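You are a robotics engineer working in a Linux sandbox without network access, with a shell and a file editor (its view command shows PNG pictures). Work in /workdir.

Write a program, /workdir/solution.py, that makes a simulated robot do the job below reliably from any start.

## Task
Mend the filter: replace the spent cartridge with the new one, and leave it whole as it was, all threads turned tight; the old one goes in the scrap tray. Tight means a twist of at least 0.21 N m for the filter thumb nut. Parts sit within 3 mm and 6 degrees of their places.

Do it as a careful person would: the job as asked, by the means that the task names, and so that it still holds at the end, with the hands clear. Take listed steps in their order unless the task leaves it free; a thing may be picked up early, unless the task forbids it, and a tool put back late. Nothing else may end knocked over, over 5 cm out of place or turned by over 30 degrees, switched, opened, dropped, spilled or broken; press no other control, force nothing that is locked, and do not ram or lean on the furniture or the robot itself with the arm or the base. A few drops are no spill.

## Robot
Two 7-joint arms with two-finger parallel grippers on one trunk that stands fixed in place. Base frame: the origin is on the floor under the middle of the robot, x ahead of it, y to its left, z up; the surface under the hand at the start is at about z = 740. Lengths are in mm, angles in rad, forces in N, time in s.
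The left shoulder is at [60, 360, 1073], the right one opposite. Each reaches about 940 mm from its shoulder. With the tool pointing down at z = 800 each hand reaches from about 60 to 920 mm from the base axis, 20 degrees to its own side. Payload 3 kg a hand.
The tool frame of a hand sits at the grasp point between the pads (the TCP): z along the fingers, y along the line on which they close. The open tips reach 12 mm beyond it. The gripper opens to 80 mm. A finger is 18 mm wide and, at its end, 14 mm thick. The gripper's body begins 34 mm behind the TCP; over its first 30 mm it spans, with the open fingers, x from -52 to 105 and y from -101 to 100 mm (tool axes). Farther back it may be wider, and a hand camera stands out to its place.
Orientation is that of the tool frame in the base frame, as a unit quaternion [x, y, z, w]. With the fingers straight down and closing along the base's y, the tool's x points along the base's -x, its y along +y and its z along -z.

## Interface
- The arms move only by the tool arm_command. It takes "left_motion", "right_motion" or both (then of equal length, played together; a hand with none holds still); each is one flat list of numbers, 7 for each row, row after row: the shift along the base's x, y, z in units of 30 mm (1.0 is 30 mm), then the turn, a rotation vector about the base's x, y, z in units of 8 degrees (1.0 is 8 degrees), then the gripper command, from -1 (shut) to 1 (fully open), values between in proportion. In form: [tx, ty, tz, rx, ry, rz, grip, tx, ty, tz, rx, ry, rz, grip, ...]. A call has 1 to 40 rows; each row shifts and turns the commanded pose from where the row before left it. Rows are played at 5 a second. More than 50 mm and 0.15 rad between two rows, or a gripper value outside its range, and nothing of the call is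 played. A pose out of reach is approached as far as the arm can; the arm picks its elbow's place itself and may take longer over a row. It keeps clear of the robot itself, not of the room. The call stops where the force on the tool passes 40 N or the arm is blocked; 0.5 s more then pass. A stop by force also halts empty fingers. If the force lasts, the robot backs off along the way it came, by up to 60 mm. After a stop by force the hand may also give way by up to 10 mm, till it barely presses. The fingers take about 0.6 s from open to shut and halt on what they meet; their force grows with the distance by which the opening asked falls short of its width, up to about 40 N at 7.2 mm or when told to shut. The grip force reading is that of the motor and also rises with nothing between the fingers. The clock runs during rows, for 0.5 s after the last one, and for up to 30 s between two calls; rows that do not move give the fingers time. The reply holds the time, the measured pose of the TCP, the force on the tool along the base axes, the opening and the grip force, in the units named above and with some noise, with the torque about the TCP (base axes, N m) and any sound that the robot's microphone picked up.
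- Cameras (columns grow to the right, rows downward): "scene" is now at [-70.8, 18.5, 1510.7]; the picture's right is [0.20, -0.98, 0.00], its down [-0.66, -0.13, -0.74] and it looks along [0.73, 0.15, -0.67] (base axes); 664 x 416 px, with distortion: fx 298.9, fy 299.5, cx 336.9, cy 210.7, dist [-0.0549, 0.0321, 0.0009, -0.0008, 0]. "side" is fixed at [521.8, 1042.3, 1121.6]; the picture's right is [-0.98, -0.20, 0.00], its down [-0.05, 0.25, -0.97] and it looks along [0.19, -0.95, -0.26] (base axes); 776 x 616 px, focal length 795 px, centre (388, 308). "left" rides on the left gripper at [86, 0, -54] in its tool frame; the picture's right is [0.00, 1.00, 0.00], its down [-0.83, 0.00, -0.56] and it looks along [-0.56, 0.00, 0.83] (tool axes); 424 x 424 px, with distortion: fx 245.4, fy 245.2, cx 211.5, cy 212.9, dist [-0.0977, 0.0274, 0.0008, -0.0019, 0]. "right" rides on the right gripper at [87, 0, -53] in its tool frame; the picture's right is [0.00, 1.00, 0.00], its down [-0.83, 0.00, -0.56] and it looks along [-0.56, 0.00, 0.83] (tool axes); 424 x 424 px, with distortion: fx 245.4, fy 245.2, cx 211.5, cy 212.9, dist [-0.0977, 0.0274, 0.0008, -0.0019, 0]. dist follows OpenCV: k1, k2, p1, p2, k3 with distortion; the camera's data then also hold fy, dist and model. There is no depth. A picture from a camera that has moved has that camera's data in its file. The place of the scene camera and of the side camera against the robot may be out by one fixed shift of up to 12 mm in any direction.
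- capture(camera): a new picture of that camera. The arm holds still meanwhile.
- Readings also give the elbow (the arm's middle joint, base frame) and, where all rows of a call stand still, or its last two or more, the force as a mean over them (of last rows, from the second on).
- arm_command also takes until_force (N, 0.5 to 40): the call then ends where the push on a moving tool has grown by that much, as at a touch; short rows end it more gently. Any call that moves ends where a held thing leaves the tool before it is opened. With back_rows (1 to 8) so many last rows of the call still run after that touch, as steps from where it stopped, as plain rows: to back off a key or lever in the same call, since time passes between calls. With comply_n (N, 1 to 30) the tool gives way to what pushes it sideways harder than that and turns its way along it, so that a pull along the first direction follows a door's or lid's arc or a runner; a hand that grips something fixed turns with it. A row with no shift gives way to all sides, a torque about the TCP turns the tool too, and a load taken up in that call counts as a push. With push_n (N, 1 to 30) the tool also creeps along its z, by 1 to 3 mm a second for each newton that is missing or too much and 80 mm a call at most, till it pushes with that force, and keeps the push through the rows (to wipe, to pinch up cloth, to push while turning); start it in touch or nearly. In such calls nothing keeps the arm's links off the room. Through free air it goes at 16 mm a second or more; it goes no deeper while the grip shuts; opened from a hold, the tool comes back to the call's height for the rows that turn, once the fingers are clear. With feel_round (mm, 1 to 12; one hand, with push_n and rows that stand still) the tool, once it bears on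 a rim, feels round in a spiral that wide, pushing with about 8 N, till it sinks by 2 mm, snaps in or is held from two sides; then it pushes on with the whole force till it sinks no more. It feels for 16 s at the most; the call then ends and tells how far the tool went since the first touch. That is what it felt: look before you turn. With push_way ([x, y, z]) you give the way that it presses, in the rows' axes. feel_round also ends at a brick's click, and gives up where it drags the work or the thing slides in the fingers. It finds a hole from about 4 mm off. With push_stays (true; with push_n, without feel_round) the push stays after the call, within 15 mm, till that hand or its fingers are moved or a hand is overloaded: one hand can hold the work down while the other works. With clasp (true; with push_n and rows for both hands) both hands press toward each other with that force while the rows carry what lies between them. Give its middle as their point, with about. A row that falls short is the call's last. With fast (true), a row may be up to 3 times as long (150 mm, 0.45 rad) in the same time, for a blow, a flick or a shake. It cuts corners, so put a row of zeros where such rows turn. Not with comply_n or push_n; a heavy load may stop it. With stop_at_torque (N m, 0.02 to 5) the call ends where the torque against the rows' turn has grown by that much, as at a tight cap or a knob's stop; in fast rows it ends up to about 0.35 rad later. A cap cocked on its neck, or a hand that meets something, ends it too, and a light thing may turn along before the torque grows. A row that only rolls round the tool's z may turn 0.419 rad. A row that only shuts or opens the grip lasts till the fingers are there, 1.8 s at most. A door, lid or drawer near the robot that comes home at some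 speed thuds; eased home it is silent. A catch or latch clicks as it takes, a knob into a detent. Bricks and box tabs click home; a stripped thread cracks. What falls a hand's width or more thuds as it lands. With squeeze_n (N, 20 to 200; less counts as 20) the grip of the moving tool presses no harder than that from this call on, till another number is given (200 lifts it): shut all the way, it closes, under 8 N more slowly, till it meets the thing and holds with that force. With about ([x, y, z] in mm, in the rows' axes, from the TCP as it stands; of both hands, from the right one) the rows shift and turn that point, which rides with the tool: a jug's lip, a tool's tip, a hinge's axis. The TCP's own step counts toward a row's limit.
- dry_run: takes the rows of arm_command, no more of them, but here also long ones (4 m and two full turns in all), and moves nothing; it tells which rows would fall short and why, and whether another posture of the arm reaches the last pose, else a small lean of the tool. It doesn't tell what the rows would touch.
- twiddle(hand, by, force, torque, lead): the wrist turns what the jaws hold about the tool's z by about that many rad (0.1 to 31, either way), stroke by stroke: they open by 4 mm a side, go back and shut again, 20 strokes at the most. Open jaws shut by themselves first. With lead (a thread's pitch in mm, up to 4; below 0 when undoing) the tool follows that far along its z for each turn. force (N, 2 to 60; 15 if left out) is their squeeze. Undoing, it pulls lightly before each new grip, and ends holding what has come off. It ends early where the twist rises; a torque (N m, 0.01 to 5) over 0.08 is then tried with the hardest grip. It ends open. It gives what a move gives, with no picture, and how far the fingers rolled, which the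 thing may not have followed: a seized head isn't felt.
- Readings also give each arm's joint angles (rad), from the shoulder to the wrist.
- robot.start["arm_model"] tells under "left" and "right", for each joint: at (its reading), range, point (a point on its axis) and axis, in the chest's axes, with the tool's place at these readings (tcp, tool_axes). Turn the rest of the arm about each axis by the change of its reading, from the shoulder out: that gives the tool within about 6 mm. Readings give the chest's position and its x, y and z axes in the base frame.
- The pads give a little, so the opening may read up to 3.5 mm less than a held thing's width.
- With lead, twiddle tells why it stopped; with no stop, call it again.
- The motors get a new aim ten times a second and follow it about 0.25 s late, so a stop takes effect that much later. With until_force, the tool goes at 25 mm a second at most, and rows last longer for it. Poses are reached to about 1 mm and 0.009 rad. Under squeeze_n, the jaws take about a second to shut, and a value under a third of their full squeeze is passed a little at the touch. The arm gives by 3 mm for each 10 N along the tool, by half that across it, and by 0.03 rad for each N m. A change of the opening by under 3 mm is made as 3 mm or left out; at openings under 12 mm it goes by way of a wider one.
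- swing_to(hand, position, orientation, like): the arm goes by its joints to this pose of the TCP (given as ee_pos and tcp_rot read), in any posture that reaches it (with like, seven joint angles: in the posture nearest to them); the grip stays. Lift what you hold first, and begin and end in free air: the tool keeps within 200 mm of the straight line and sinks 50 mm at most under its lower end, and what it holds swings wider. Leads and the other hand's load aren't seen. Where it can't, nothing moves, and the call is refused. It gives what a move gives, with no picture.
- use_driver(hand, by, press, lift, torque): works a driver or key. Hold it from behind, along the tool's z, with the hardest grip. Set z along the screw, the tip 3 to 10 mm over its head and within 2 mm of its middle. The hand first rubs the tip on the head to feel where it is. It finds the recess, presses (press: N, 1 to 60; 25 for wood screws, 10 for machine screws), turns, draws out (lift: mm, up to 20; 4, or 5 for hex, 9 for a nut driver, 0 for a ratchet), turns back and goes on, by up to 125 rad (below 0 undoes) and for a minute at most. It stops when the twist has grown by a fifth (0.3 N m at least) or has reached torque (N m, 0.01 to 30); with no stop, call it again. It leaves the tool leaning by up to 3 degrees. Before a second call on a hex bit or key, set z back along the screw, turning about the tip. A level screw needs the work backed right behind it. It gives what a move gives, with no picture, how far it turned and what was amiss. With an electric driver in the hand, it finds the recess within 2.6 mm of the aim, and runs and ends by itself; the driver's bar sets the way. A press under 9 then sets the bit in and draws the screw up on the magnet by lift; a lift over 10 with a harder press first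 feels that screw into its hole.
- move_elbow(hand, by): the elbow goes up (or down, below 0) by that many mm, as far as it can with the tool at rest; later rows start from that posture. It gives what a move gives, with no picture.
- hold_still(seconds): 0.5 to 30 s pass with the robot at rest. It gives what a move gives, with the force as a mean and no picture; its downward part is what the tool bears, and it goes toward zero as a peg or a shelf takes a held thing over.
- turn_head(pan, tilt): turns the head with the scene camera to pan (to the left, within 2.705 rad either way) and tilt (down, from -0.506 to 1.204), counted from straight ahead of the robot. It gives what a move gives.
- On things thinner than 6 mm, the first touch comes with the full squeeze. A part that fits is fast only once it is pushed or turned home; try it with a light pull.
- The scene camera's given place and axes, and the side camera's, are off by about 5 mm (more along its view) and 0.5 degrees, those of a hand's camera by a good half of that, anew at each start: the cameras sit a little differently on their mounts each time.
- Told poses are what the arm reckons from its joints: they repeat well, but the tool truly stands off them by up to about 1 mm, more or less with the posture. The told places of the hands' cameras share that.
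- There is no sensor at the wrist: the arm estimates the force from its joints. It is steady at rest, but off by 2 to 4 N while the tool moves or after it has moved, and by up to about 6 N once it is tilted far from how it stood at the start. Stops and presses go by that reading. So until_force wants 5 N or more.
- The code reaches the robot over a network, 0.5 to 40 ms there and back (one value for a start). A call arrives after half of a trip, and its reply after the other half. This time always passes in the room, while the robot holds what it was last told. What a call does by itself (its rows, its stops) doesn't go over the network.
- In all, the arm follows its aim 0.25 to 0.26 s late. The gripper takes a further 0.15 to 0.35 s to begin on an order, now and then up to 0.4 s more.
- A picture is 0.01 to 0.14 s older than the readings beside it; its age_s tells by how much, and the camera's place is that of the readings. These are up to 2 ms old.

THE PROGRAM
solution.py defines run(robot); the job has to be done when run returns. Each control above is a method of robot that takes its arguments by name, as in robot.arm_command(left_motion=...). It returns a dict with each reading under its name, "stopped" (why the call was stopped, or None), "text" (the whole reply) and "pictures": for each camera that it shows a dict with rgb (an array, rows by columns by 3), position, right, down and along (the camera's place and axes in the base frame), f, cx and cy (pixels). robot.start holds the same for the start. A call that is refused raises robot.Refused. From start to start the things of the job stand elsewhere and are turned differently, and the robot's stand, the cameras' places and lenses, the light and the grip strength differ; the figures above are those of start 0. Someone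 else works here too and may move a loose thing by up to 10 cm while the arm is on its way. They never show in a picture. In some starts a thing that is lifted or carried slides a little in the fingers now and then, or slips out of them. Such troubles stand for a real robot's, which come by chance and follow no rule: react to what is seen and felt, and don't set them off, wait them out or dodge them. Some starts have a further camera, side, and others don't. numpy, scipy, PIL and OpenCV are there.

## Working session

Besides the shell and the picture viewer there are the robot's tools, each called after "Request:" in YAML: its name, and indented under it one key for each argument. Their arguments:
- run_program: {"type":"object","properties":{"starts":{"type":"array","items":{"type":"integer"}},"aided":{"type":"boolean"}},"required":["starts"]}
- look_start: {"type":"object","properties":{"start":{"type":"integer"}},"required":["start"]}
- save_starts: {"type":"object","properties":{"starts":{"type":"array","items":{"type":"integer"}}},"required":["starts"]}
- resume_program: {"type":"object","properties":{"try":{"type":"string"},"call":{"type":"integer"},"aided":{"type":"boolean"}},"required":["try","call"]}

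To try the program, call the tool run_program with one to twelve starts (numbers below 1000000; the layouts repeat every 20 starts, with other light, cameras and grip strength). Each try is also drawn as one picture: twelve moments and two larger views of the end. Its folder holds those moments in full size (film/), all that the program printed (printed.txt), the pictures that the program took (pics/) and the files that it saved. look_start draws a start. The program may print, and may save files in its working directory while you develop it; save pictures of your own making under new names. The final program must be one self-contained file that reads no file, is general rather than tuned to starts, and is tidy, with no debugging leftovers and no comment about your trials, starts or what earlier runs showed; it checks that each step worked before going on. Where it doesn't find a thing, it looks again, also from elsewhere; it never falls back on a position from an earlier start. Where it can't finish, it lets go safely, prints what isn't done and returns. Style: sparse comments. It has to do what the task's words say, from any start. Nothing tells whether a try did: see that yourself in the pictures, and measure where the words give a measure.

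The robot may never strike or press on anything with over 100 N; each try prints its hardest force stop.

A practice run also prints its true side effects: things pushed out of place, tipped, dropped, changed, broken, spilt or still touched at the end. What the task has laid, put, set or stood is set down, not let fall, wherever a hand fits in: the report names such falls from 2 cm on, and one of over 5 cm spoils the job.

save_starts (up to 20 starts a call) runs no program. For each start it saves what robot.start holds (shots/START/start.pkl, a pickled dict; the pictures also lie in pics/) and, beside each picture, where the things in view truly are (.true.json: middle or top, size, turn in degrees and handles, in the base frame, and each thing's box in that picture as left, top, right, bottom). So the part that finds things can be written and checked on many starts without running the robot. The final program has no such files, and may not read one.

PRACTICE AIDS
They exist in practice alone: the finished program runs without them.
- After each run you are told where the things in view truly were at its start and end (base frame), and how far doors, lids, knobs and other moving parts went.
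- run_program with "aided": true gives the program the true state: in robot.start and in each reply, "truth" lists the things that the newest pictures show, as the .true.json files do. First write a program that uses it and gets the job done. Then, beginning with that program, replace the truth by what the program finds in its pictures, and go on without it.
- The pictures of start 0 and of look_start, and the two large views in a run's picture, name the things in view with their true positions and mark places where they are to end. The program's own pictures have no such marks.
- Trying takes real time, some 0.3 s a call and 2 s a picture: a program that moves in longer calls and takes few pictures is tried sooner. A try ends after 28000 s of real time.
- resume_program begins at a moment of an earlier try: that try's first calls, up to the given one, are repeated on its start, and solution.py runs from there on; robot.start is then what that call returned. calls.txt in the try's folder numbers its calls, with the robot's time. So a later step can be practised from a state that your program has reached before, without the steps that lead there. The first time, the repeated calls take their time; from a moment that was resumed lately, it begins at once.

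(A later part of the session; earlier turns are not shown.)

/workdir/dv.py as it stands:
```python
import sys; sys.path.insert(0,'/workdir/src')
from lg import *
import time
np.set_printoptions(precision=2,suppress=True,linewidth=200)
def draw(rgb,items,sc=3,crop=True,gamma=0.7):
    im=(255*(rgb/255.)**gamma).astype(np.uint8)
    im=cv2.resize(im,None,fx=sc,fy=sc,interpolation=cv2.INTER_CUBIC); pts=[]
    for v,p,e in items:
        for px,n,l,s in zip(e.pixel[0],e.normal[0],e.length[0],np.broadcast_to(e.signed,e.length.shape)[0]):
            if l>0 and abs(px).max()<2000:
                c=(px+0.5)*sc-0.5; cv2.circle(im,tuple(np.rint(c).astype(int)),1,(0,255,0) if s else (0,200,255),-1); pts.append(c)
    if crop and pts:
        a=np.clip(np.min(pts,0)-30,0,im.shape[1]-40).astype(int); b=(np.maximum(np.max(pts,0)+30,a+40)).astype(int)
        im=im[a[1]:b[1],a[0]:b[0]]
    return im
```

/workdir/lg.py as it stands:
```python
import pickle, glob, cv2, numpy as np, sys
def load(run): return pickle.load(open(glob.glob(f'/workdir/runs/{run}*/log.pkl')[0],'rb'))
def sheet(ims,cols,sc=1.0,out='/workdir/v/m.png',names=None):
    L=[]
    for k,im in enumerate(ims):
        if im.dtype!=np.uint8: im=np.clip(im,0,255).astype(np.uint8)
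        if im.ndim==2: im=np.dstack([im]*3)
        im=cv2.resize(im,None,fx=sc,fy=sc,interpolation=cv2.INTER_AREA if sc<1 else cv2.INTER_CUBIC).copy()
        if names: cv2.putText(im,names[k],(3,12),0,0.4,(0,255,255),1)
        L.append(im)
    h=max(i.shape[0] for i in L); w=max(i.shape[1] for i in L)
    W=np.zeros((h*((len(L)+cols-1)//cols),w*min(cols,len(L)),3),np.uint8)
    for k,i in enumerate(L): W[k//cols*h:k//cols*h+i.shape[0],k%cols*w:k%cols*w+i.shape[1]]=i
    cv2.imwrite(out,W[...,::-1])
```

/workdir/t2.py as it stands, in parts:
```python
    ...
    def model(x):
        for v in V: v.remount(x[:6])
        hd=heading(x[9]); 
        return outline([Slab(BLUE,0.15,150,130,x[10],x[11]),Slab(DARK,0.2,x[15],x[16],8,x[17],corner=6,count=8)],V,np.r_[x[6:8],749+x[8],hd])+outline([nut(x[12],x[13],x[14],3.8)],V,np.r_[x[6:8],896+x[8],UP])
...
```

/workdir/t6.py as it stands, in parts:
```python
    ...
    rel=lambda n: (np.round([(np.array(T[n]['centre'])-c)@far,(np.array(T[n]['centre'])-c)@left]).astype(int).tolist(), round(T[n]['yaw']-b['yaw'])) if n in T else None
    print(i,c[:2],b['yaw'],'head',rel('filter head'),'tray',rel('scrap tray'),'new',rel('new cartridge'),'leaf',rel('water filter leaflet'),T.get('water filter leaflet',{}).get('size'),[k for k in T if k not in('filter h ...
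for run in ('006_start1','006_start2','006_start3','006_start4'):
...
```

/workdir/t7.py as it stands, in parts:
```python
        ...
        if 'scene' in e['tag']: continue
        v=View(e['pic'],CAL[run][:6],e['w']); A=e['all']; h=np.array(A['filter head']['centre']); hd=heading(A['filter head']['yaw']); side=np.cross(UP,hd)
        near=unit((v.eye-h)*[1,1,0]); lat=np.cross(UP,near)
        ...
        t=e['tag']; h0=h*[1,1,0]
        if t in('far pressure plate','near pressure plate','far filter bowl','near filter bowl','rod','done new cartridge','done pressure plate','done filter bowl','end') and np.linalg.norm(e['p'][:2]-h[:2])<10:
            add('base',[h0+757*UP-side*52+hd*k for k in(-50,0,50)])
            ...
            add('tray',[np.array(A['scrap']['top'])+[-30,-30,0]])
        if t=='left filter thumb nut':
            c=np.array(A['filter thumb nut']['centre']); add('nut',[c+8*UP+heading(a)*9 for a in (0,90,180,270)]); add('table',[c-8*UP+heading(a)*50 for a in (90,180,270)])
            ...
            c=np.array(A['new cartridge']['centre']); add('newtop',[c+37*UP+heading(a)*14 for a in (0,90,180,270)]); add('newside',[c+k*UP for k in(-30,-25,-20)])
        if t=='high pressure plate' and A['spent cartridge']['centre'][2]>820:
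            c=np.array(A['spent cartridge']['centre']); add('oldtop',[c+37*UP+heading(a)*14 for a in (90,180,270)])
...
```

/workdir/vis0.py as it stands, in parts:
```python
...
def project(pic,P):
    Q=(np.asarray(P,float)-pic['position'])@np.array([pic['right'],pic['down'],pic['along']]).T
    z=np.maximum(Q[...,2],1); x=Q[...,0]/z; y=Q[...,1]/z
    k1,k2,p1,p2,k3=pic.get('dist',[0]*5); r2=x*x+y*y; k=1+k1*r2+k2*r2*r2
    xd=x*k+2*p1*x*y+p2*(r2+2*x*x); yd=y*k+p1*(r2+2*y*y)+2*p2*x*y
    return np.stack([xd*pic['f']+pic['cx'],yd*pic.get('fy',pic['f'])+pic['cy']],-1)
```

```bash
cd /workdir && cp src/core.py core_old.py && cat > src/core.py <<'EOF'
"""Changes the cartridge of a water filter.

The thumb nut, the bowl and the pressure plate come off and are set aside, the spent cartridge goes
into the scrap tray, and the filter is built up again around the new one. Things are found by fitting
their outlines to the pictures. A pose is six numbers: a point and a direction. Units: mm and degrees.
"""
from collections import namedtuple

import cv2
import numpy as np
from scipy.spatial.transform import Rotation as Rot

UP = np.array([0.0, 0.0, 1.0])
TABLE, BOARD, TRAY_FLOOR, BASE, BLOCK, ROD_TOP = 740, 749, 753, 757, 791, 906


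def unit(v):
    return v / np.maximum(np.linalg.norm(v, axis=-1, keepdims=True), 1e-9)


def heading(degrees):
    a = np.radians(degrees)
    return np.stack([np.cos(a), np.sin(a), 0 * a], -1)


def azimuth(v):
    return np.degrees(np.arctan2(v[1], v[0]))


def apart(a, b):
    return np.hypot(a[..., 0] - b[..., 0], a[..., 1] - b[..., 1])


def lean_of(pose):
    return np.degrees(np.arccos(np.clip(unit(pose[3:])[2], -1, 1)))


# ---------------------------------------------------------------- pictures and outlines

def colour(light=0.0, blue=0.0, red=0.0):
    """Weights of the log colour channels; steps in such a mix don't depend on exposure or cast."""
    return tuple(light / 3 + blue * np.array([-0.6, -0.4, 1.0]) + red * np.array([1.0, -1.0, 0.0]))


GREY = colour(light=1)
Edges = namedtuple('Edges', 'pixel normal length outer')


class View:
    """A picture with its camera; a hand's own fingers and palm are masked out."""

    def __init__(self, pic, mount=(0,) * 6, opening=None):
        self.told = np.array(pic['position'], float), np.array([pic['right'], pic['down'], pic['along']], float)
        self.focal = np.array([pic['f'], pic.get('fy', pic['f'])])
        self.centre = np.array([pic['cx'], pic['cy']])
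        self.dist = np.array(pic.get('dist', [0.0] * 5), float)
        self.log = np.log(np.asarray(pic['rgb'], np.float32) + 10)
        self.free = np.zeros(self.log.shape[:2], bool)
        self.free[2:-2, 2:-2] = True
        if opening is not None:
            rows, cols = np.indices(self.free.shape)
            self.free &= (rows < 380) & ((rows < 271) | (abs(cols - self.centre[0]) < 1.03 * opening - 7))
        self.cache = {}
        self.remount(mount)

    def remount(self, mount):
        eye, axes = self.told
        self.eye = eye + np.asarray(mount[:3]) @ axes
        self.axes = Rot.from_rotvec(mount[3:]).as_matrix() @ axes

    def local(self, points):
        return (points - self.eye) @ self.axes.T

    def pixel(self, local):
        depth = np.maximum(local[..., 2], 5)
        x, y = np.clip(local[..., 0] / depth, -2, 2), np.clip(local[..., 1] / depth, -2, 2)
        k1, k2, p1, p2 = self.dist[:4]
        r2 = x * x + y * y
        k = 1 + r2 * (k1 + k2 * r2)
        return np.stack([x * k + 2 * p1 * x * y + p2 * (r2 + 2 * x * x),
                         y * k + 2 * p2 * x * y + p1 * (r2 + 2 * y * y)], -1) * self.focal + self.centre

    def rays(self, pixels):
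        flat = cv2.undistortPoints(((pixels - self.centre) / self.focal).reshape(-1, 1, 2), np.eye(3), self.dist)
        return np.c_[flat[:, 0], np.ones(len(flat))] @ self.axes

    def index(self, pixels):
        h, w = self.free.shape
        at = np.rint(pixels).astype(int)
        return np.clip(at[..., 1], 0, h - 1), np.clip(at[..., 0], 0, w - 1)

    def where(self, points):
        return self.index(self.pixel(self.local(points)))

    def shade(self, mix, blur):
        if (mix, blur) not in self.cache:
            self.cache[mix, blur] = cv2.GaussianBlur(self.log @ np.float32(mix), (0, 0), blur)
        return self.cache[mix, blur]

    def slope(self, mix, blur):
        """Gradient of a colour mix, scaled so that a step peaks at its own height."""
        if (mix, blur, 'slope') not in self.cache:
            down, right = np.gradient(self.shade(mix, blur))
            self.cache[mix, blur, 'slope'] = np.dstack([right, down]) * np.float32(2.5 * np.hypot(blur, 1))
        return self.cache[mix, blur, 'slope']

    def edges(self, point, tangent, outward, shown, outer):
        """Projects short pieces of edge that are given in the camera's axes."""
        plane = np.cross(tangent, point)
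        plane *= np.where(np.sum(plane * outward, -1, keepdims=True) < 0, -1, 1)
        size = np.hypot(plane[..., 0], plane[..., 1]) + 1e-9
        length = self.focal[0] * size / np.maximum(point[..., 2], 5) ** 2
        return Edges(self.pixel(point), plane[..., :2] / size[..., None], length * shown * np.where(outer, 1, 0.35),
                     outer)


class Turned:
    """Rims and flanks of a turned part at (centre, axis); its profile runs from bore to bore, foot first."""

    def __init__(self, profile, mixes, contrast, opaque=True):
        self.mixes, self.contrast, self.opaque = mixes, contrast, opaque
        self.screens = profile[1:-1] if opaque else []
        runs = np.diff(profile, axis=0)
        normals = np.degrees(np.arctan2(-runs[:, 0], runs[:, 1]))
        normals = np.r_[normals[0], normals, normals[-1]]
        rows = []
        for k, (r, z) in enumerate(profile):
            if normals[k + 1] >= normals[k]:
                n = int(np.clip(2 * r, 12, 36))
                rows += [(r, z, (i + 0.5) * 360 / n, *normals[k:k + 2], 0, 2 * np.pi * r / n) for i in range(n)]
            if abs(normals[k + 1]) < 1:
                n = int(np.clip(runs[k, 1] / 5, 2, 14))
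                step = runs[k, 1] / n
                rows += [(r, z + (i + 0.5) * step, 0, 0, 0, side, step) for i in range(n) for side in (-1, 1)]
        self.r, self.z, angle, a, b, self.side, self.step = np.array(rows, float).T
        self.round, self.a, self.b = (heading(x).T[:2] for x in (angle, a, b))

    def edges(self, view, poses):
        centre, axis = view.local(poses[:, :3]), unit(poses[:, 3:]) @ view.axes.T
        height = -np.sum(centre * axis, 1, keepdims=True)
        toward = -centre - height * axis
        away = np.linalg.norm(toward, axis=1, keepdims=True) + 1e-6
        frame = np.stack([toward / away, np.cross(axis, toward / away), axis], 1)
        flank = self.side != 0
        c = np.where(flank, np.minimum(self.r / away, 1), self.round[0])
        s = np.where(flank, self.side * np.sqrt(1 - c * c), self.round[1])
        a, b = (n[0] * (away * c - self.r) + n[1] * (height - self.z) > 0 for n in (self.a, self.b))
        outer = np.where(flank, away > self.r, a != b)
        shown = outer | (a & b & ~flank & self.opaque)
        for r, z in self.screens:
            t = (z - self.z) / (height - self.z + 1e-6)
            crosses = np.hypot(self.r * c * (1 - t) + t * away, self.r * s * (1 - t)) < r - 0.2
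            shown &= ~(crosses & (t > 1e-3))
            outer &= ~(crosses & (t < -1e-3))

        def vector(out, around, along):
            return np.stack([out * c - around * s, out * s + around * c, along + 0 * c], -1) @ frame
        return view.edges(centre[:, None] + vector(self.r, 0, self.z), vector(0, self.step * ~flank, self.step * flank),
                          vector(self.a[0] + self.b[0], 0, self.a[1] + self.b[1]), shown, outer)


class Slab:
    """Outline of a level box at (centre of its foot, direction of its length)."""

    def __init__(self, length, width, low, high, corner, mixes, contrast):
        self.mixes, self.contrast = mixes, contrast
        rows = []
        for turn, depth, span in ((0, length, width), (90, width, length), (180, length, width), (270, width, length)):
            out, along = heading(turn), heading(turn + 90)
            n = int(np.clip(span / 9, 8, 20))
            step = (span - 2 * corner) / n
            for k in np.arange(n) - (n - 1) / 2:
                rows += [(out * depth / 2 + along * k * step + z * UP, along * step, out, face)
                         for z, face in ((low, -UP), (high, UP))]
        self.elements = np.array(rows).transpose(1, 0, 2)

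    def edges(self, view, poses):
        x = unit(poses[:, 3:] * [1, 1, 0])
        frame = np.stack([x, np.cross(UP, x), UP + 0 * x], 1) @ view.axes.T
        point, tangent, a, b = (e @ frame for e in self.elements)
        point = point + view.local(poses[:, :3])[:, None]
        outer = (np.sum(a * point, -1) < 0) != (np.sum(b * point, -1) < 0)
        return view.edges(point, tangent, a + b, outer, outer)


def agreement(shape, view, poses, blur=1.2):
    """How well the picture bears out the shape at each pose: about 0 for clutter, 1 at best."""
    poses = np.atleast_2d(poses)
    if len(poses) > 600:
        return np.concatenate([agreement(shape, view, p, blur) for p in np.array_split(poses, len(poses) // 400)])
    total = seen = whole = 0
    for piece in shape:
        e = piece.edges(view, poses)
        at = view.index(e.pixel)
        slopes = [view.slope(mix, blur)[at] for mix in (GREY, *piece.mixes)]
        across = np.array([-np.einsum('...k,...k', g, e.normal) for g in slopes])
        power = np.array([np.einsum('...k,...k', g, g) for g in slopes])
        match = np.where(e.outer, np.max(across[1:] * abs(across[1:]) / (power[1:] + piece.contrast ** 2), 0),
                         (2 * across[0] ** 2 - power[0]) / (power[0] + 0.01))
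        total += np.sum(e.length * view.free[at] * match, 1)
        seen += np.sum(e.length * view.free[at], 1)
        whole += np.sum(e.length, 1)
    return total / np.maximum(seen, 0.75 * whole + 1e-6)


def nearest_edges(view, piece, e, reach):
    """For each piece of edge, the distance along its normal to the picture's edge, and a weight."""
    pixel, normal, length, outer = (x[0] for x in e)
    steps = np.arange(-reach, reach + 0.1, 0.5)
    at = (pixel[:, None] + steps[:, None] * normal[:, None]).astype(np.float32)
    grey, *own = (-np.sum(cv2.remap(view.slope(mix, 1.2 if reach < 5 else 2), at, None, cv2.INTER_LINEAR)
                          * normal[:, None], -1) for mix in (GREY, *piece.mixes))
    strength = np.where(outer[:, None], np.max(own, 0) / piece.contrast, abs(grey) / 0.1)
    left, mid, right = strength[:, :-2], strength[:, 1:-1], strength[:, 2:]
    peaks = np.where((mid > left) & (mid >= right), mid * np.exp(-(steps[1:-1] / reach) ** 2), 0)
    best = np.arange(len(at)), peaks.argmax(1)
    left, mid, right = left[best], mid[best], right[best]
    offset = steps[1:-1][best[1]] + 0.25 * np.clip((right - left) / np.maximum(2 * mid - left - right, 1e-6), -1, 1)
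    weight = np.minimum(length / 4, 1) * view.free[view.index(pixel)] * (peaks[best] > 0)
    return offset, weight * mid * mid / (mid * mid + 1)


def settle(model, start, spread, reaches=(6, 4, 3, 2.5)):
    """Robust least squares of the edges that model(x) lists onto the pictures' edges.

    `spread` says how far each of x may stray from `start`.
    """
    start, spread = np.array(start, float), np.array(spread, float)
    x, loose = start.copy(), np.flatnonzero(spread)
    for reach in reaches:
        now = model(x)
        offset, weight = (np.concatenate(c) for c in zip(*(nearest_edges(*item, reach) for item in now)))
        slopes = np.zeros((len(offset), len(loose)))
        for column, k in enumerate(loose):
            nudged = model(x + np.eye(len(x))[k] * spread[k] / 1000)
            slopes[:, column] = 1000 * np.concatenate([np.sum((b.pixel - a.pixel) * a.normal, -1)[0]
                                                       for (_, _, a), (_, _, b) in zip(now, nudged)])
        step = np.zeros(len(loose))
        for scale in (reach / 1.5, reach / 2, reach / 3, reach / 3):
            w = weight / (1 + ((offset - slopes @ step) / scale) ** 2) ** 2
            step = np.linalg.solve(slopes.T @ (w[:, None] * slopes) + np.eye(len(loose)),
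                                   slopes.T @ (w * offset) - (x - start)[loose] / spread[loose])
        x[loose] += step * spread[loose]
    return x


def outline(shape, views, pose):
    return [(view, piece, piece.edges(view, pose[None])) for view in views for piece in shape]


Match = namedtuple('Match', 'score pose')


def refine(thing, views, pose, spread, reaches=(6, 4, 3, 2.5)):
    pose = settle(lambda x: outline(thing.shape, views, x), pose, spread, reaches)
    pose[3:] = unit(pose[3:])
    return Match(np.mean([agreement(thing.shape, view, pose)[0] for view in views]), pose)


def best(matches):
    return max(matches, key=lambda m: m.score, default=Match(0.0, None))


# ---------------------------------------------------------------- the things of the job

class Fixture:
    """A box-like thing that stands level at a known height."""

    def __init__(self, name, shape, level, size, period, step):
        self.name, self.shape, self.levels, self.size = name, shape, [level], size
        self.stances = [(0, heading(np.arange(0, period, step)))]
        self.pose = None

    def spread(self, pose):
        return [10, 10, 0, 0.1, 0.1, 0]


class Part:
    """A turned part. `grips` is the TCP's height over its centre with the tool upright and at 45 degrees."""

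    levels = [TABLE, BOARD, TRAY_FLOOR, BASE, BLOCK]

    def __init__(self, name, profile, mixes, contrast, radius, height, seat, width, grips, tilt, leans, opaque=True):
        self.name, self.radius, self.height, self.width, self.grips, self.tilt = name, radius, height, width, grips, tilt
        self.shape = [Turned(profile, mixes, contrast, opaque)]
        self.profile = np.array(profile, float) * [radius / max(r for r, _ in profile), 1]
        self.size = radius
        self.seat = seat + height / 2
        self.two_ended = 180 not in leans
        self.stances = []
        for lean in leans:
            ways = heading(np.arange(0, 180 if self.two_ended else 360, 15.0) if 0 < lean < 180 else np.zeros(1))
            self.stances.append((self.rest(lean), ways * np.sin(np.radians(lean)) + UP * np.cos(np.radians(lean))))
        self.pose = None

    def rest(self, lean):
        """Height of the centre over the lowest point."""
        return np.max(self.profile @ [np.sin(np.radians(lean)), -np.cos(np.radians(lean))])

    def spread(self, pose):
        turn = 0.3 * (abs(pose[5]) < 0.99)
        return [10, 10, 0, turn, turn, 0]


def make_things():
    blue = colour(blue=1)
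    tube = [(5.5, -37.5), (20.8, -37.5), (20.8, 37.5), (5.5, 37.5)]
    board = Fixture('board', [Slab(600, 250, 0, 9, 0, [colour(light=0.7, blue=1)], 0.15)], TABLE, 130, 180, 4)
    head = Fixture('filter head', [Slab(150, 130, 0, 8.5, 0, [blue], 0.12),
                                   Slab(79, 79, 8.5, 40, 6, [colour(light=-1)], 0.25)], BOARD, 65, 180, 7.5)
    tray = Fixture('scrap tray', [Slab(120, 120, 0, 30, 10, [colour(red=1)], 0.25)], BOARD, 60, 90, 10)
    nut = Part('thumb nut', [(4, -8), (8, -8), (8, -1.5), (14.1, -1.5), (14.1, 7.6), (4, 7.6)],
               [colour(light=-0.7, blue=0.6)], 0.25, radius=14.3, height=16, seat=888, width=28.5,
               grips=(6.5, 9.5), tilt=0, leans=(0, 45, 90, 180))
    bowl = Part('bowl', [(5, -48.5), (27, -48.5), (27, 40), (24.5, 46.5), (17, 50), (5, 50)],
                [blue], 0.08, radius=29, height=97, seat=BLOCK, width=58,
                grips=(36.5, 29.5), tilt=0, leans=(0, 90, 180), opaque=False)
    plate = Part('pressure plate', [(4.5, -8), (22.1, -8), (22.1, -3), (12, -3), (12, 8), (4.5, 8)],
                 [colour(blue=-1)], 0.25, radius=22, height=16, seat=866, width=24,
                 grips=(12, 15), tilt=0, leans=(0, 90, 135, 180))
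    spent = Part('spent cartridge', tube, [colour(light=-0.3, red=2), colour(red=-0.5)], 0.12,
                 radius=21, height=75, seat=BLOCK, width=42, grips=(23.5, 23.5), tilt=45, leans=(0, 90))
    new = Part('new cartridge', tube, [colour(light=0.25, blue=1)], 0.15,
               radius=21, height=75, seat=BLOCK, width=42, grips=(23.5, 23.5), tilt=45, leans=(0, 90))
    return board, head, tray, nut, bowl, plate, spent, new


def column(at, top, radius=0.0, length=0.0, width=0.0, way=(1.0, 0.0)):
    """An obstacle: a rounded rectangle that reaches up to `top`."""
    return [at[0], at[1], way[0], way[1], length / 2, width / 2, radius, top]


def gaps(points, columns):
    x, y, c, s, length, width, radius, _ = np.asarray(columns, float).T
    dx, dy = points[:, :1] - x, points[:, 1:2] - y
    return np.hypot(np.maximum(abs(dx * c + dy * s) - length, 0), np.maximum(abs(dy * c - dx * s) - width, 0)) - radius


class Bench:
    """What is known of where everything is."""

    def __init__(self):
        self.board, self.head, self.tray, *self.parts = make_things()
        self.nut, self.bowl, self.plate, self.spent, self.new = self.parts
        self.stack = [self.spent, self.plate, self.bowl, self.nut]

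    def place(self, back, left, z=TABLE):
        """A point given from the board's middle: away from the robot, and to its left."""
        along = self.board.pose[3:] * np.sign(self.board.pose[4])
        return np.r_[self.board.pose[:2], z] + back * np.cross(along, UP) + left * along

    def surfaces(self):
        if self.board.pose is None:
            return [column((600, 0), TABLE, length=800, width=1200)]
        way, head = self.board.pose[3:], self.head.pose
        found = [column(self.place(0, -40), TABLE, 0, 1280, 800, way), column(self.board.pose, BOARD, 0, 600, 250, way),
                 column(head, BASE, 0, 150, 130, head[3:]), column(head, BLOCK, 0, 80, 80, head[3:]),
                 column(self.place(275, 250), 880, 0, 620, 240, way)]
        if self.tray.pose is not None:
            found.append(column(self.tray.pose, TRAY_FLOOR, 0, 116, 116, self.tray.pose[3:]))
        return found

    def floor(self, points):
        columns = np.array(self.surfaces())
        return np.max(np.where(gaps(np.atleast_2d(points), columns) <= 0, columns[:, -1], 0), 1)

    def search(self, thing, view, near=None, radius=150, upright=False):
        """The best matches of a thing at rest in a picture, one or two for each way in which it can lie."""
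        middle = np.r_[near[:2], TABLE + 25] if near is not None else view.eye + view.axes[2] * (
            view.eye[2] - TABLE) / max(-view.axes[2, 2], 0.5)
        size = thing.size * view.focal[0] / np.linalg.norm(view.eye - middle)
        blur = min((1.2, 2, 3, 4.5, 6), key=lambda b: abs(b - 0.2 * size))
        piece = thing.shape[0]
        stands_out = np.max([view.shade(mix, round(size / 2.5, 1)) - view.shade(mix, round(min(2.5 * size, 70)))
                             for mix in piece.mixes], 0)
        stride = int(np.ceil(1.2 * blur))
        pixels = stride * np.argwhere((view.free & (stands_out > 0.25 * piece.contrast))[::stride, ::stride])
        if not len(pixels):
            return []
        rays = view.rays(pixels[np.argsort(-stands_out[tuple(pixels.T)])][:, ::-1].astype(float))
        rays = rays[rays[:, 2] < -0.2]
        matches = []
        for height, ways in thing.stances[:1 if upright else None]:
            levels = np.tile(thing.levels, len(rays))
            each = np.repeat(rays, len(thing.levels), 0)
            points = view.eye + each * ((levels + height - view.eye[2]) / each[:, 2])[:, None]
            floor = self.floor(points)
            valid = floor == levels if thing in self.parts else (floor > 0) & (floor <= BLOCK)
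            if near is not None:
                valid &= apart(points, near) < radius
            points = points[valid][:30000 // len(ways)]
            if not len(points):
                continue
            poses = np.c_[np.repeat(points, len(ways), 0), np.tile(ways, (len(points), 1))]
            scores = agreement(thing.shape, view, poses, blur)
            for _ in range(2):
                pose = poses[scores.argmax()]
                matches.append(refine(thing, [view], pose, thing.spread(pose), (2 * blur + 2, blur + 3, 4, 3, 2.5)))
                scores[apart(poses, pose) < 0.7 * thing.size] = -1
        return matches
EOF
cat > t8.py <<'EOF'
from dv import *
from core import *
import json,glob
ims=[]
for i in range(20):
    T={}
    for f in glob.glob(f'shots/{i}/pics/*.true.json'):
        for t in json.load(open(f))['things']: T[t['name']]=t
    s=pickle.load(open(f'shots/{i}/start.pkl','rb')); v=View(s['pictures']['scene']); B=Bench(); out=f'{i:2d}'; items=[]
    for th,n in ((B.head,'filter head'),(B.board,'filter parts board'),(B.tray,'scrap tray'),(B.new,'new cartridge')):
        t=time.time(); M=sorted(B.search(th,v,near=B.head.pose if th is B.board else None),key=lambda m:-m.score); m=M[0]; th.pose=m.pose
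        others=[k.score for k in M if apart(k.pose,m.pose)>30]
        out+=f' | {n[-5:]} {m.score:.2f}/{max(others,default=0):.2f} '+(f"{apart(m.pose,np.array(T[n]['centre'])):4.0f}" if n in T else '   ?')+f' {time.time()-t:.1f}s'
        items+=outline(th.shape,[v],m.pose)
    print(out,round(lean_of(B.new.pose))); ims.append(draw(s['pictures']['scene']['rgb'],items,2))
sheet(ims,4)
EOF
python t8.py
```

```text
 0 |  head 0.53/0.41    9 1.1s | board 0.83/0.55   14 0.2s |  tray 0.85/0.23   16 0.1s | ridge 0.82/0.00   16 1.1s 0Traceback (most recent call last):
  File "/workdir/t8.py", line 15, in <module>
    print(out,round(lean_of(B.new.pose))); ims.append(draw(s['pictures']['scene']['rgb'],items,2))
                                                      ~~~~^^^^^^^^^^^^^^^^^^^^^^^^^^^^^^^^^^^^^^^
  File "/workdir/dv.py", line 9, in draw
    for px,n,l,s in zip(e.pixel[0],e.normal[0],e.length[0],np.broadcast_to(e.signed,e.length.shape)[0]):
                                                                           ^^^^^^^^
AttributeError: 'Edges' object has no attribute 'signed'
```

```bash
cd /workdir && sed -i 's/e.signed/e.outer/' dv.py && python t8.py
```

```text
 0 |  head 0.53/0.41    9 1.1s | board 0.83/0.55   14 0.2s |  tray 0.85/0.23   16 0.1s | ridge 0.82/0.00   16 1.1s 0
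 1 |  head 0.68/0.33   11 0.5s | board 0.87/0.55    ? 0.1s |  tray 0.85/0.00    6 0.1s | ridge 0.84/0.47    9 0.6s 0
 2 |  head 0.67/0.41    9 0.4s | board 0.82/0.50    9 0.2s |  tray 0.77/0.24   13 0.1s | ridge 0.75/0.00   10 1.1s 0
 3 |  head 0.69/0.36   22 0.5s | board 0.79/0.53   22 0.2s |  tray 0.84/0.30   18 0.1s | ridge 0.88/0.51   15 1.0s 0
 4 |  head 0.67/0.38   15 0.6s | board 0.89/0.61   14 0.1s |  tray 0.86/0.38   13 0.1s | ridge 0.82/0.50   13 0.8s 0
 5 |  head 0.65/0.32   11 0.6s | board 0.82/0.53   11 0.2s |  tray 0.79/0.00    7 0.1s | ridge 0.70/0.35    6 1.1s 0
 6 |  head 0.66/0.34   12 0.8s | board 0.84/0.55    ? 0.1s |  tray 0.87/0.26    1 0.1s | ridge 0.80/0.46    7 1.1s 0
 7 |  head 0.61/0.43   15 0.7s | board 0.88/0.57    ? 0.1s |  tray 0.81/0.30   12 0.1s | ridge 0.80/0.00   10 1.1s 0
 8 |  head 0.67/0.41    6 0.7s | board 0.65/0.41    ? 0.1s |  tray 0.80/0.20   14 0.1s | ridge 0.80/0.43    9 1.0s 0
 9 |  head 0.67/0.44    5 0.5s | board 0.32/0.22  121 0.1s |  tray 0.88/0.33    6 0.1s | ridge 0.82/0.38   11 1.0s 90
10 |  head 0.67/0.37   12 0.5s | board 0.81/0.59    ? 0.1s |  tray 0.84/0.00   10 0.1s | ridge 0.84/0.00    6 1.0s 0
11 |  head 0.64/0.38   15 1.0s | board 0.73/0.43    ? 0.1s |  tray 0.79/0.23   22 0.1s | ridge 0.69/0.48   18 1.0s 0
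12 |  head 0.65/0.40    1 0.5s | board 0.84/0.56    2 0.1s |  tray 0.88/0.35    5 0.1s | ridge 0.56/0.44    6 0.8s 0
13 |  head 0.68/0.00   15 0.5s | board 0.89/0.57    ? 0.1s |  tray 0.88/0.29   12 0.1s | ridge 0.85/0.50   10 0.7s 0
14 |  head 0.69/0.43   12 0.7s | board 0.82/0.53    ? 0.1s |  tray 0.85/0.17   14 0.1s | ridge 0.74/0.57   12 1.0s 0
15 |  head 0.67/0.35    5 0.5s | board 0.88/0.71    6 0.2s |  tray 0.82/0.00    5 0.1s | ridge 0.86/0.52    7 1.0s 0
16 |  head 0.62/0.40    7 0.7s | board 0.80/0.52    ? 0.1s |  tray 0.78/0.22   12 0.1s | ridge 0.81/0.39   11 0.9s 0
17 |  head 0.69/0.35   22 0.9s | board 0.46/0.12    ? 0.1s |  tray 0.88/0.34   17 0.1s | ridge 0.77/0.43   14 1.1s 0
18 |  head 0.69/0.30   31 0.5s | board 0.83/0.69   30 0.1s |  tray 0.89/0.36   23 0.1s | ridge 0.46/0.45  312 1.0s 0
19 |  head 0.70/0.34   21 0.6s | board 0.81/0.70    ? 0.1s |  tray 0.90/0.33   18 0.1s | ridge 0.49/0.47   13 0.9s 0
```

```bash
cd /workdir && python - <<'EOF'
s=open('src/core.py').read()
s=s.replace("""        pixels = stride * np.argwhere((view.free & (stands_out > 0.25 * piece.contrast))[::stride, ::stride])
""","""        likely = (stands_out > 0.25 * piece.contrast) | (thing is self.board)
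        pixels = stride * np.argwhere((view.free & likely)[::stride, ::stride])
""")
open('src/core.py','w').write(s)
EOF
cat > t9.py <<'EOF'
from dv import *
from core import *
from collections import defaultdict
CAL=pickle.load(open('cal.pkl','rb'))
NM={'thumb nut':'filter thumb nut','bowl':'filter bowl'}
R=defaultdict(list); F=defaultdict(list); bad=[]
for run in sys.argv[1:]:
    L=load(run); B=Bench(); A=L[8]['all']
    B.head.pose=np.r_[CAL[run][6:8],749,heading(CAL[run][9])]
    b=L[-1]['all']['filter parts board']; B.board.pose=np.r_[b['centre'][:2],740,heading(b['yaw'])]
    b=A['scrap tray']; B.tray.pose=np.r_[b['centre'][:2],749,heading(b['yaw'])]
    for i,e in enumerate(L):
        if e['tag'].split()[0] not in ('far','left','slip','survey','near','done') or 'scene' in e['tag']: continue
        v=View(e['pic'],CAL[run][:6],e['w']); now={t['name']:t for t in e['truth']}
        for P in B.parts:
            t=e['all'][NM.get(P.name,P.name)]; c=np.array(t['centre'])
            t0=time.time(); M=B.search(P,v); dt=time.time()-t0
            px=v.pixel(v.local(c)); vis=c[2]<800 and 25<px[0]<400 and 25<px[1]<250
            true=[m for m in M if np.linalg.norm(m.pose[:3]-c)<15]; false=[m for m in M if apart(m.pose,c)>30]
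            if vis:
                m=best(true); 
                if m.pose is None: print('MISS',run,i,e['tag'],P.name); bad.append(draw(e['pic']['rgb'],outline(P.shape,[v],np.r_[c,UP]),2)); continue
                lean=lean_of(m.pose); ok=abs(lean-t['tilt'])<10
                sec=best([k for k in true if abs(lean_of(k.pose)-lean)>10 or k.pose[3:]@m.pose[3:]<0.5]).score
                R[P.name].append((m.score,sec,apart(m.pose,c),ok,np.linalg.norm(v.eye-c),dt))
            f=best(false)
            F[P.name].append(f.score)
            if f.score>0.55: bad.append(draw(e['pic']['rgb'],outline(P.shape,[v],f.pose),2)); cv2.putText(bad[-1],f'{P.name[:5]} {f.score:.2f}',(2,12),0,0.45,(255,255,0),1)
for k in R:
    print(k,'false',np.percentile(F[k],[50,90,100]))
    print('   ',' '.join(f'{a:.2f}/{b:.2f}{"" if ok else "!"}@{d:.0f}({err:.0f})' for a,b,err,ok,d,dt in R[k]), 'time',np.max([r[-1] for r in R[k]]).round(1))
if bad: sheet([b[:260,:260] for b in bad[:40]],8)
EOF
time python t9.py 006_start1 006_start2 006_start3 006_start4
```

```text
Traceback (most recent call last):
  File "/workdir/t9.py", line 17, in <module>
    t0=time.time(); M=B.search(P,v); dt=time.time()-t0
                      ~~~~~~~~^^^^^
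  File "/workdir/src/core.py", line 396, in search
    scores = agreement(thing.shape, view, poses, blur)
  File "/workdir/src/core.py", line 190, in agreement
    return np.concatenate([agreement(shape, view, p, blur) for p in np.array_split(poses, len(poses) // 400)])
                           ~~~~~~~~~^^^^^^^^^^^^^^^^^^^^^^
  File "/workdir/src/core.py", line 190, in agreement
    return np.concatenate([agreement(shape, view, p, blur) for p in np.array_split(poses, len(poses) // 400)])
                           ~~~~~~~~~^^^^^^^^^^^^^^^^^^^^^^
  File "/workdir/src/core.py", line 190, in agreement
    return np.concatenate([agreement(shape, view, p, blur) for p in np.array_split(poses, len(poses) // 400)])
                           ~~~~~~~~~^^^^^^^^^^^^^^^^^^^^^^
RecursionError: maximum recursion depth exceeded

real	0m10.564s
user	0m9.723s
sys	0m1.024s
```

View /workdir/v/m.png

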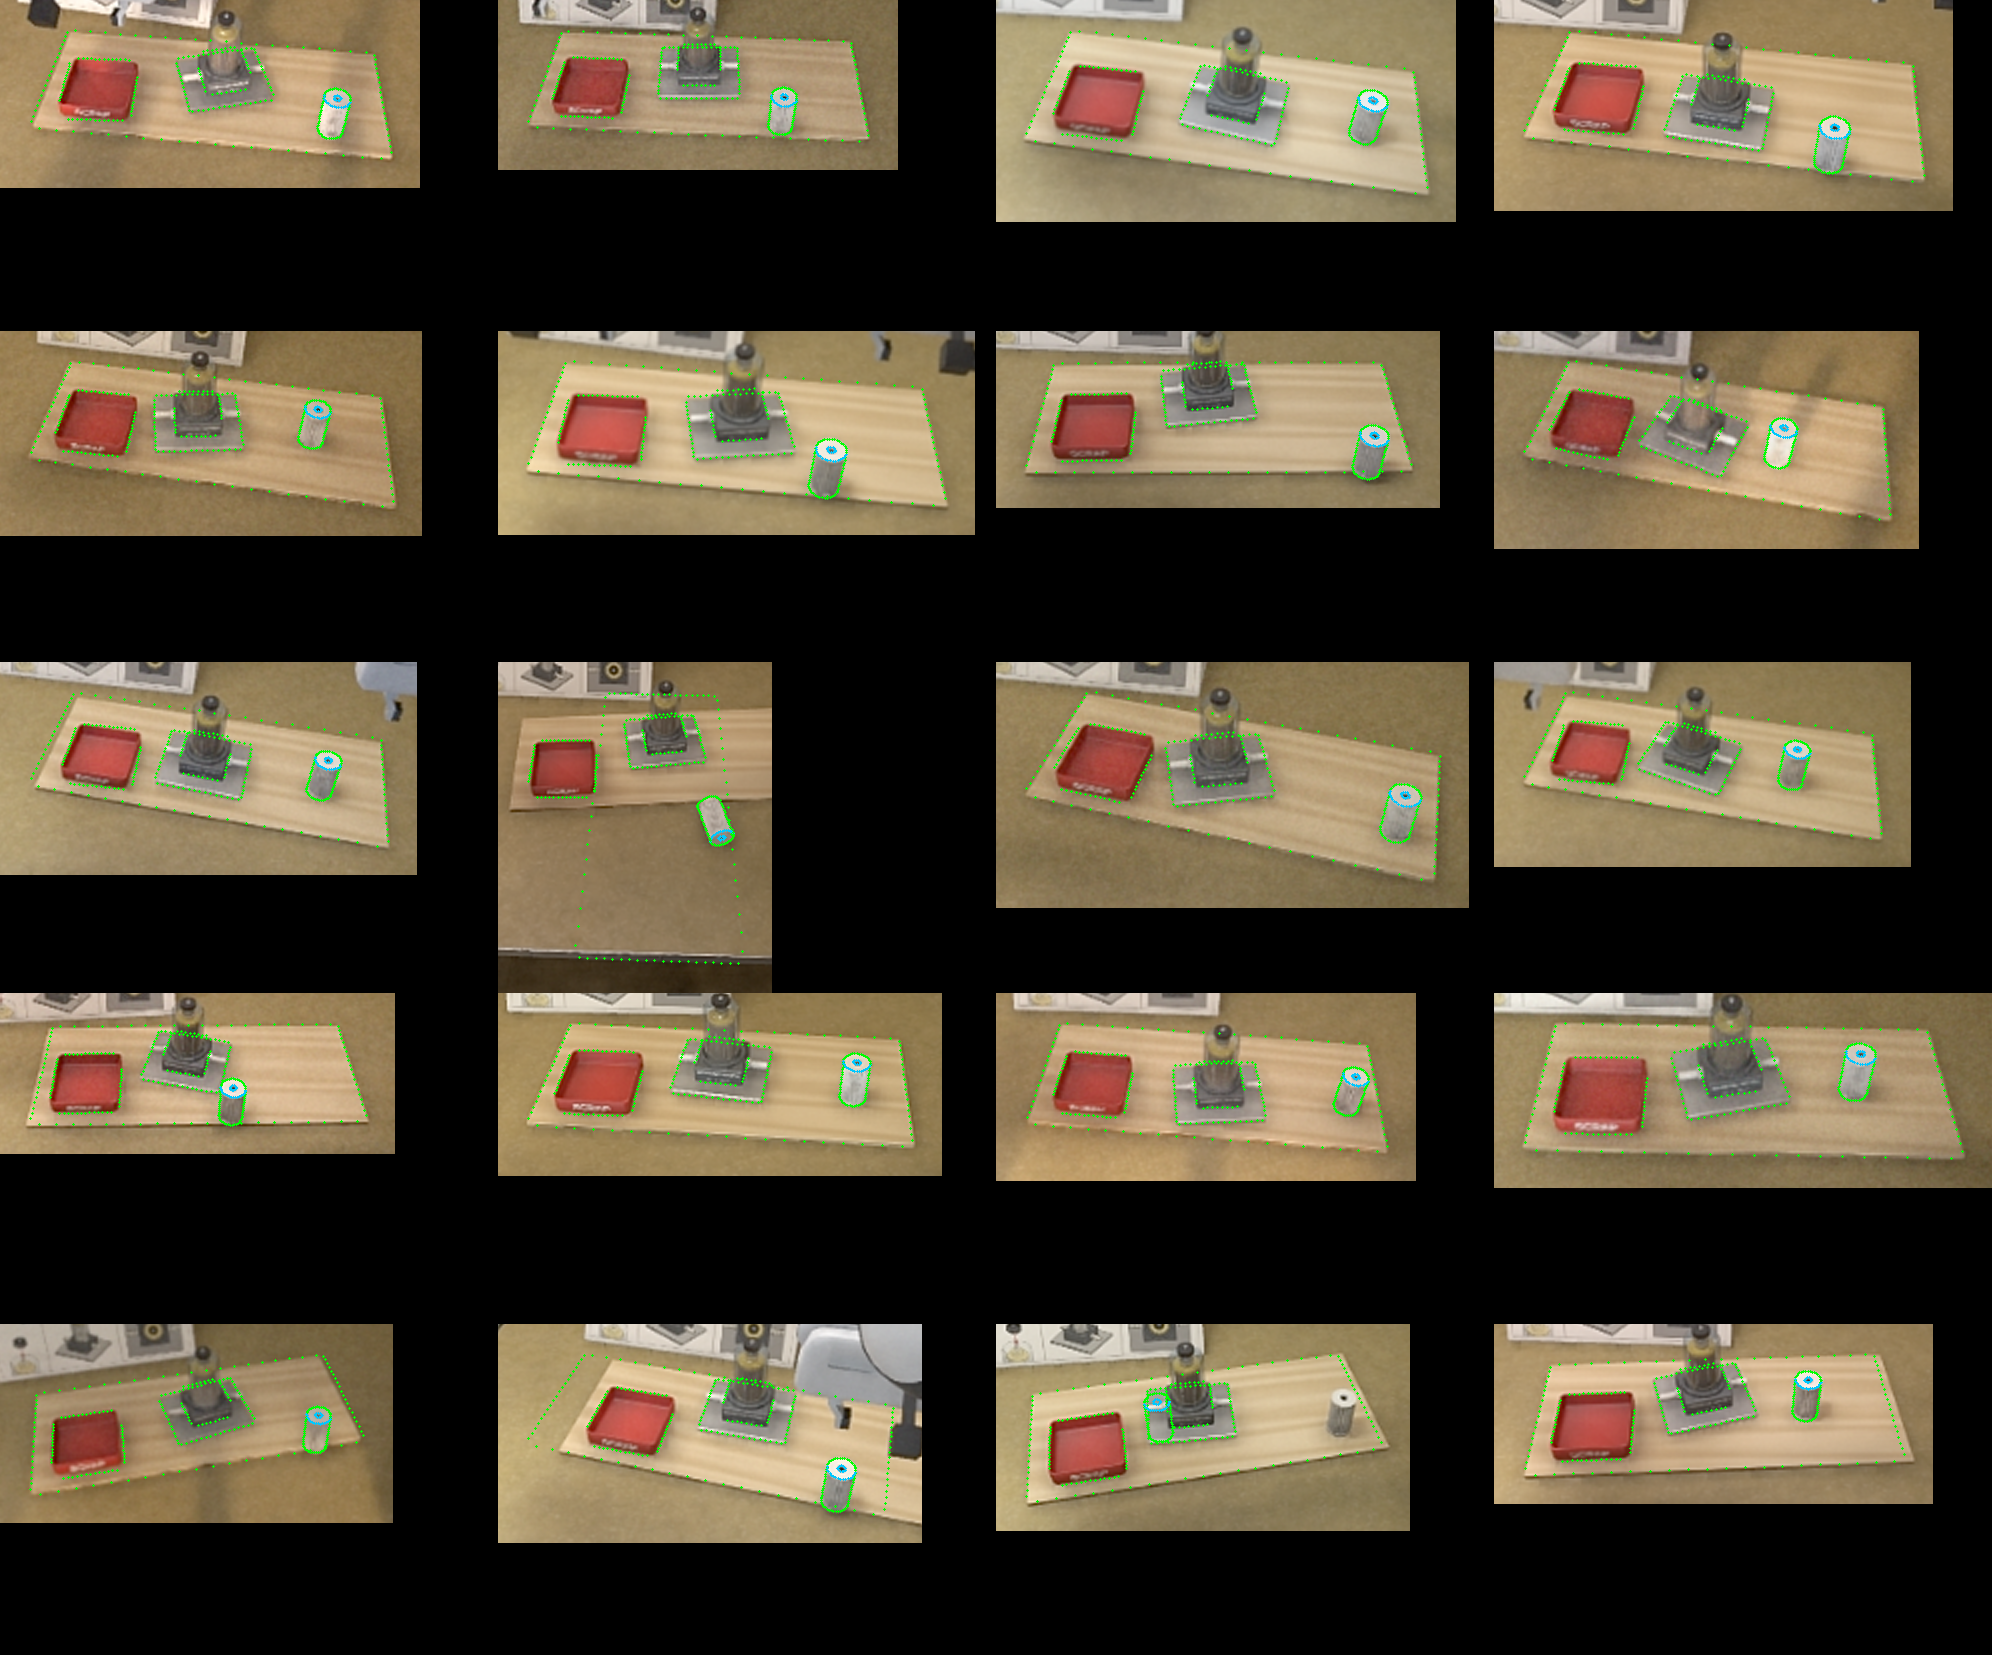

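```bash
cd /workdir && sed -i 's/np.array_split(poses, len(poses) \/\/ 400)/np.array_split(poses, len(poses) \/\/ 300)/; s/\[colour(light=0.25, blue=1)\], 0.15,/[blue, colour(light=0.3)], 0.12,/' src/core.py && python t8.py | awk '{print}' | cut -c1-150 | sed -n '9,10p;13p;17,20p' && time python t9.py 006_start1 006_start2 006_start3 006_start4
```

```text
 8 |  head 0.67/0.41    6 0.6s | board 0.65/0.41    ? 0.2s |  tray 0.80/0.20   14 0.1s | ridge 0.87/0.48    9 1.1s 0
 9 |  head 0.67/0.44    5 0.5s | board 0.32/0.22  121 0.1s |  tray 0.88/0.33    6 0.1s | ridge 0.82/0.56   11 1.1s 90
12 |  head 0.65/0.40    1 0.5s | board 0.56/0.21  155 0.1s |  tray 0.88/0.35    5 0.1s | ridge 0.75/0.47    6 1.0s 0
16 |  head 0.62/0.40    7 0.6s | board 0.80/0.52    ? 0.1s |  tray 0.78/0.22   12 0.1s | ridge 0.83/0.47   11 1.1s 0
17 |  head 0.69/0.35   22 0.8s | board 0.46/0.20    ? 0.1s |  tray 0.88/0.34   17 0.1s | ridge 0.86/0.57   14 1.2s 0
18 |  head 0.69/0.30   31 0.5s | board 0.83/0.69   30 0.2s |  tray 0.89/0.36   23 0.1s | ridge 0.73/0.53   28 1.2s 0
19 |  head 0.70/0.34   21 0.5s | board 0.81/0.70    ? 0.2s |  tray 0.90/0.33   18 0.1s | ridge 0.73/0.49   13 1.1s 0
new cartridge false [0.41 0.49 0.55]
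    0.81/0.00@380(1) 0.80/0.00@214(2) 0.79/0.00@143(1) 0.84/0.00@420(2) 0.80/0.00@361(2) 0.81/0.00@360(2) 0.83/0.00@213(2) 0.74/0.00@142(2) 0.85/0.00@392(0) 0.84/0.00@340(1) 0.85/0.00@425(3) 0.82/0.00@364(3) 0.82/0.00@368(3) 0.82/0.00@368(3) 0.83/0.00@365(3) 0.80/0.00@209(2) 0.79/0.00@139(2) time 1.3
thumb nut false [0.41 0.51 0.6 ]
    0.74/0.58@131(1) 0.74/0.52@147(1) 0.75/0.72@213(2) 0.72/0.52@146(1) 0.74/0.72@204(1) 0.74/0.59@131(1) 0.80/0.64@131(1) 0.78/0.54@148(1) 0.82/0.74@215(2) 0.79/0.63@149(2) 0.81/0.65@131(1) 0.85/0.81@412(1) 0.71/0.64@354(2) 0.72/0.72!@200(1) 0.74/0.58@127(1) 0.75/0.59@127(1) 0.74/0.52@145(1) 0.78/0.74@211(2) 0.73/0.53@145(1) 0.77/0.73@200(1) 0.74/0.57@127(0) time 1.6
bowl false [0.46 0.59 0.68]
    0.64/0.59!@163(2) 0.68/0.66@241(4) 0.68/0.66@165(0) 0.17/0.00!@161(6) 0.65/0.00@240(1) 0.59/0.00@164(4) 0.80/0.00@328(2) 0.61/0.58@160(3) 0.59/0.45@236(1) 0.56/0.48!@163(3) 0.59/0.46!@160(3) time 1.0
pressure plate false [0.36 0.49 0.54]
    0.78/0.40@132(1) 0.77/0.69@203(2) 0.78/0.43@131(2) 0.79/0.37@131(1) 0.73/0.59@203(1) 0.81/0.41@113(1) 0.83/0.38@121(2) 0.78/0.38@132(2) 0.78/0.42@128(2) 0.76/0.65@199(2) 0.79/0.38@128(2) time 1.1
spent cartridge false [0.52 0.62 0.75]
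    0.69/0.00@116(3) 0.51/0.00@124(1) 0.71/0.00@110(0) time 1.2
real	6m18.095s
user	6m17.299s
sys	0m0.450s
```

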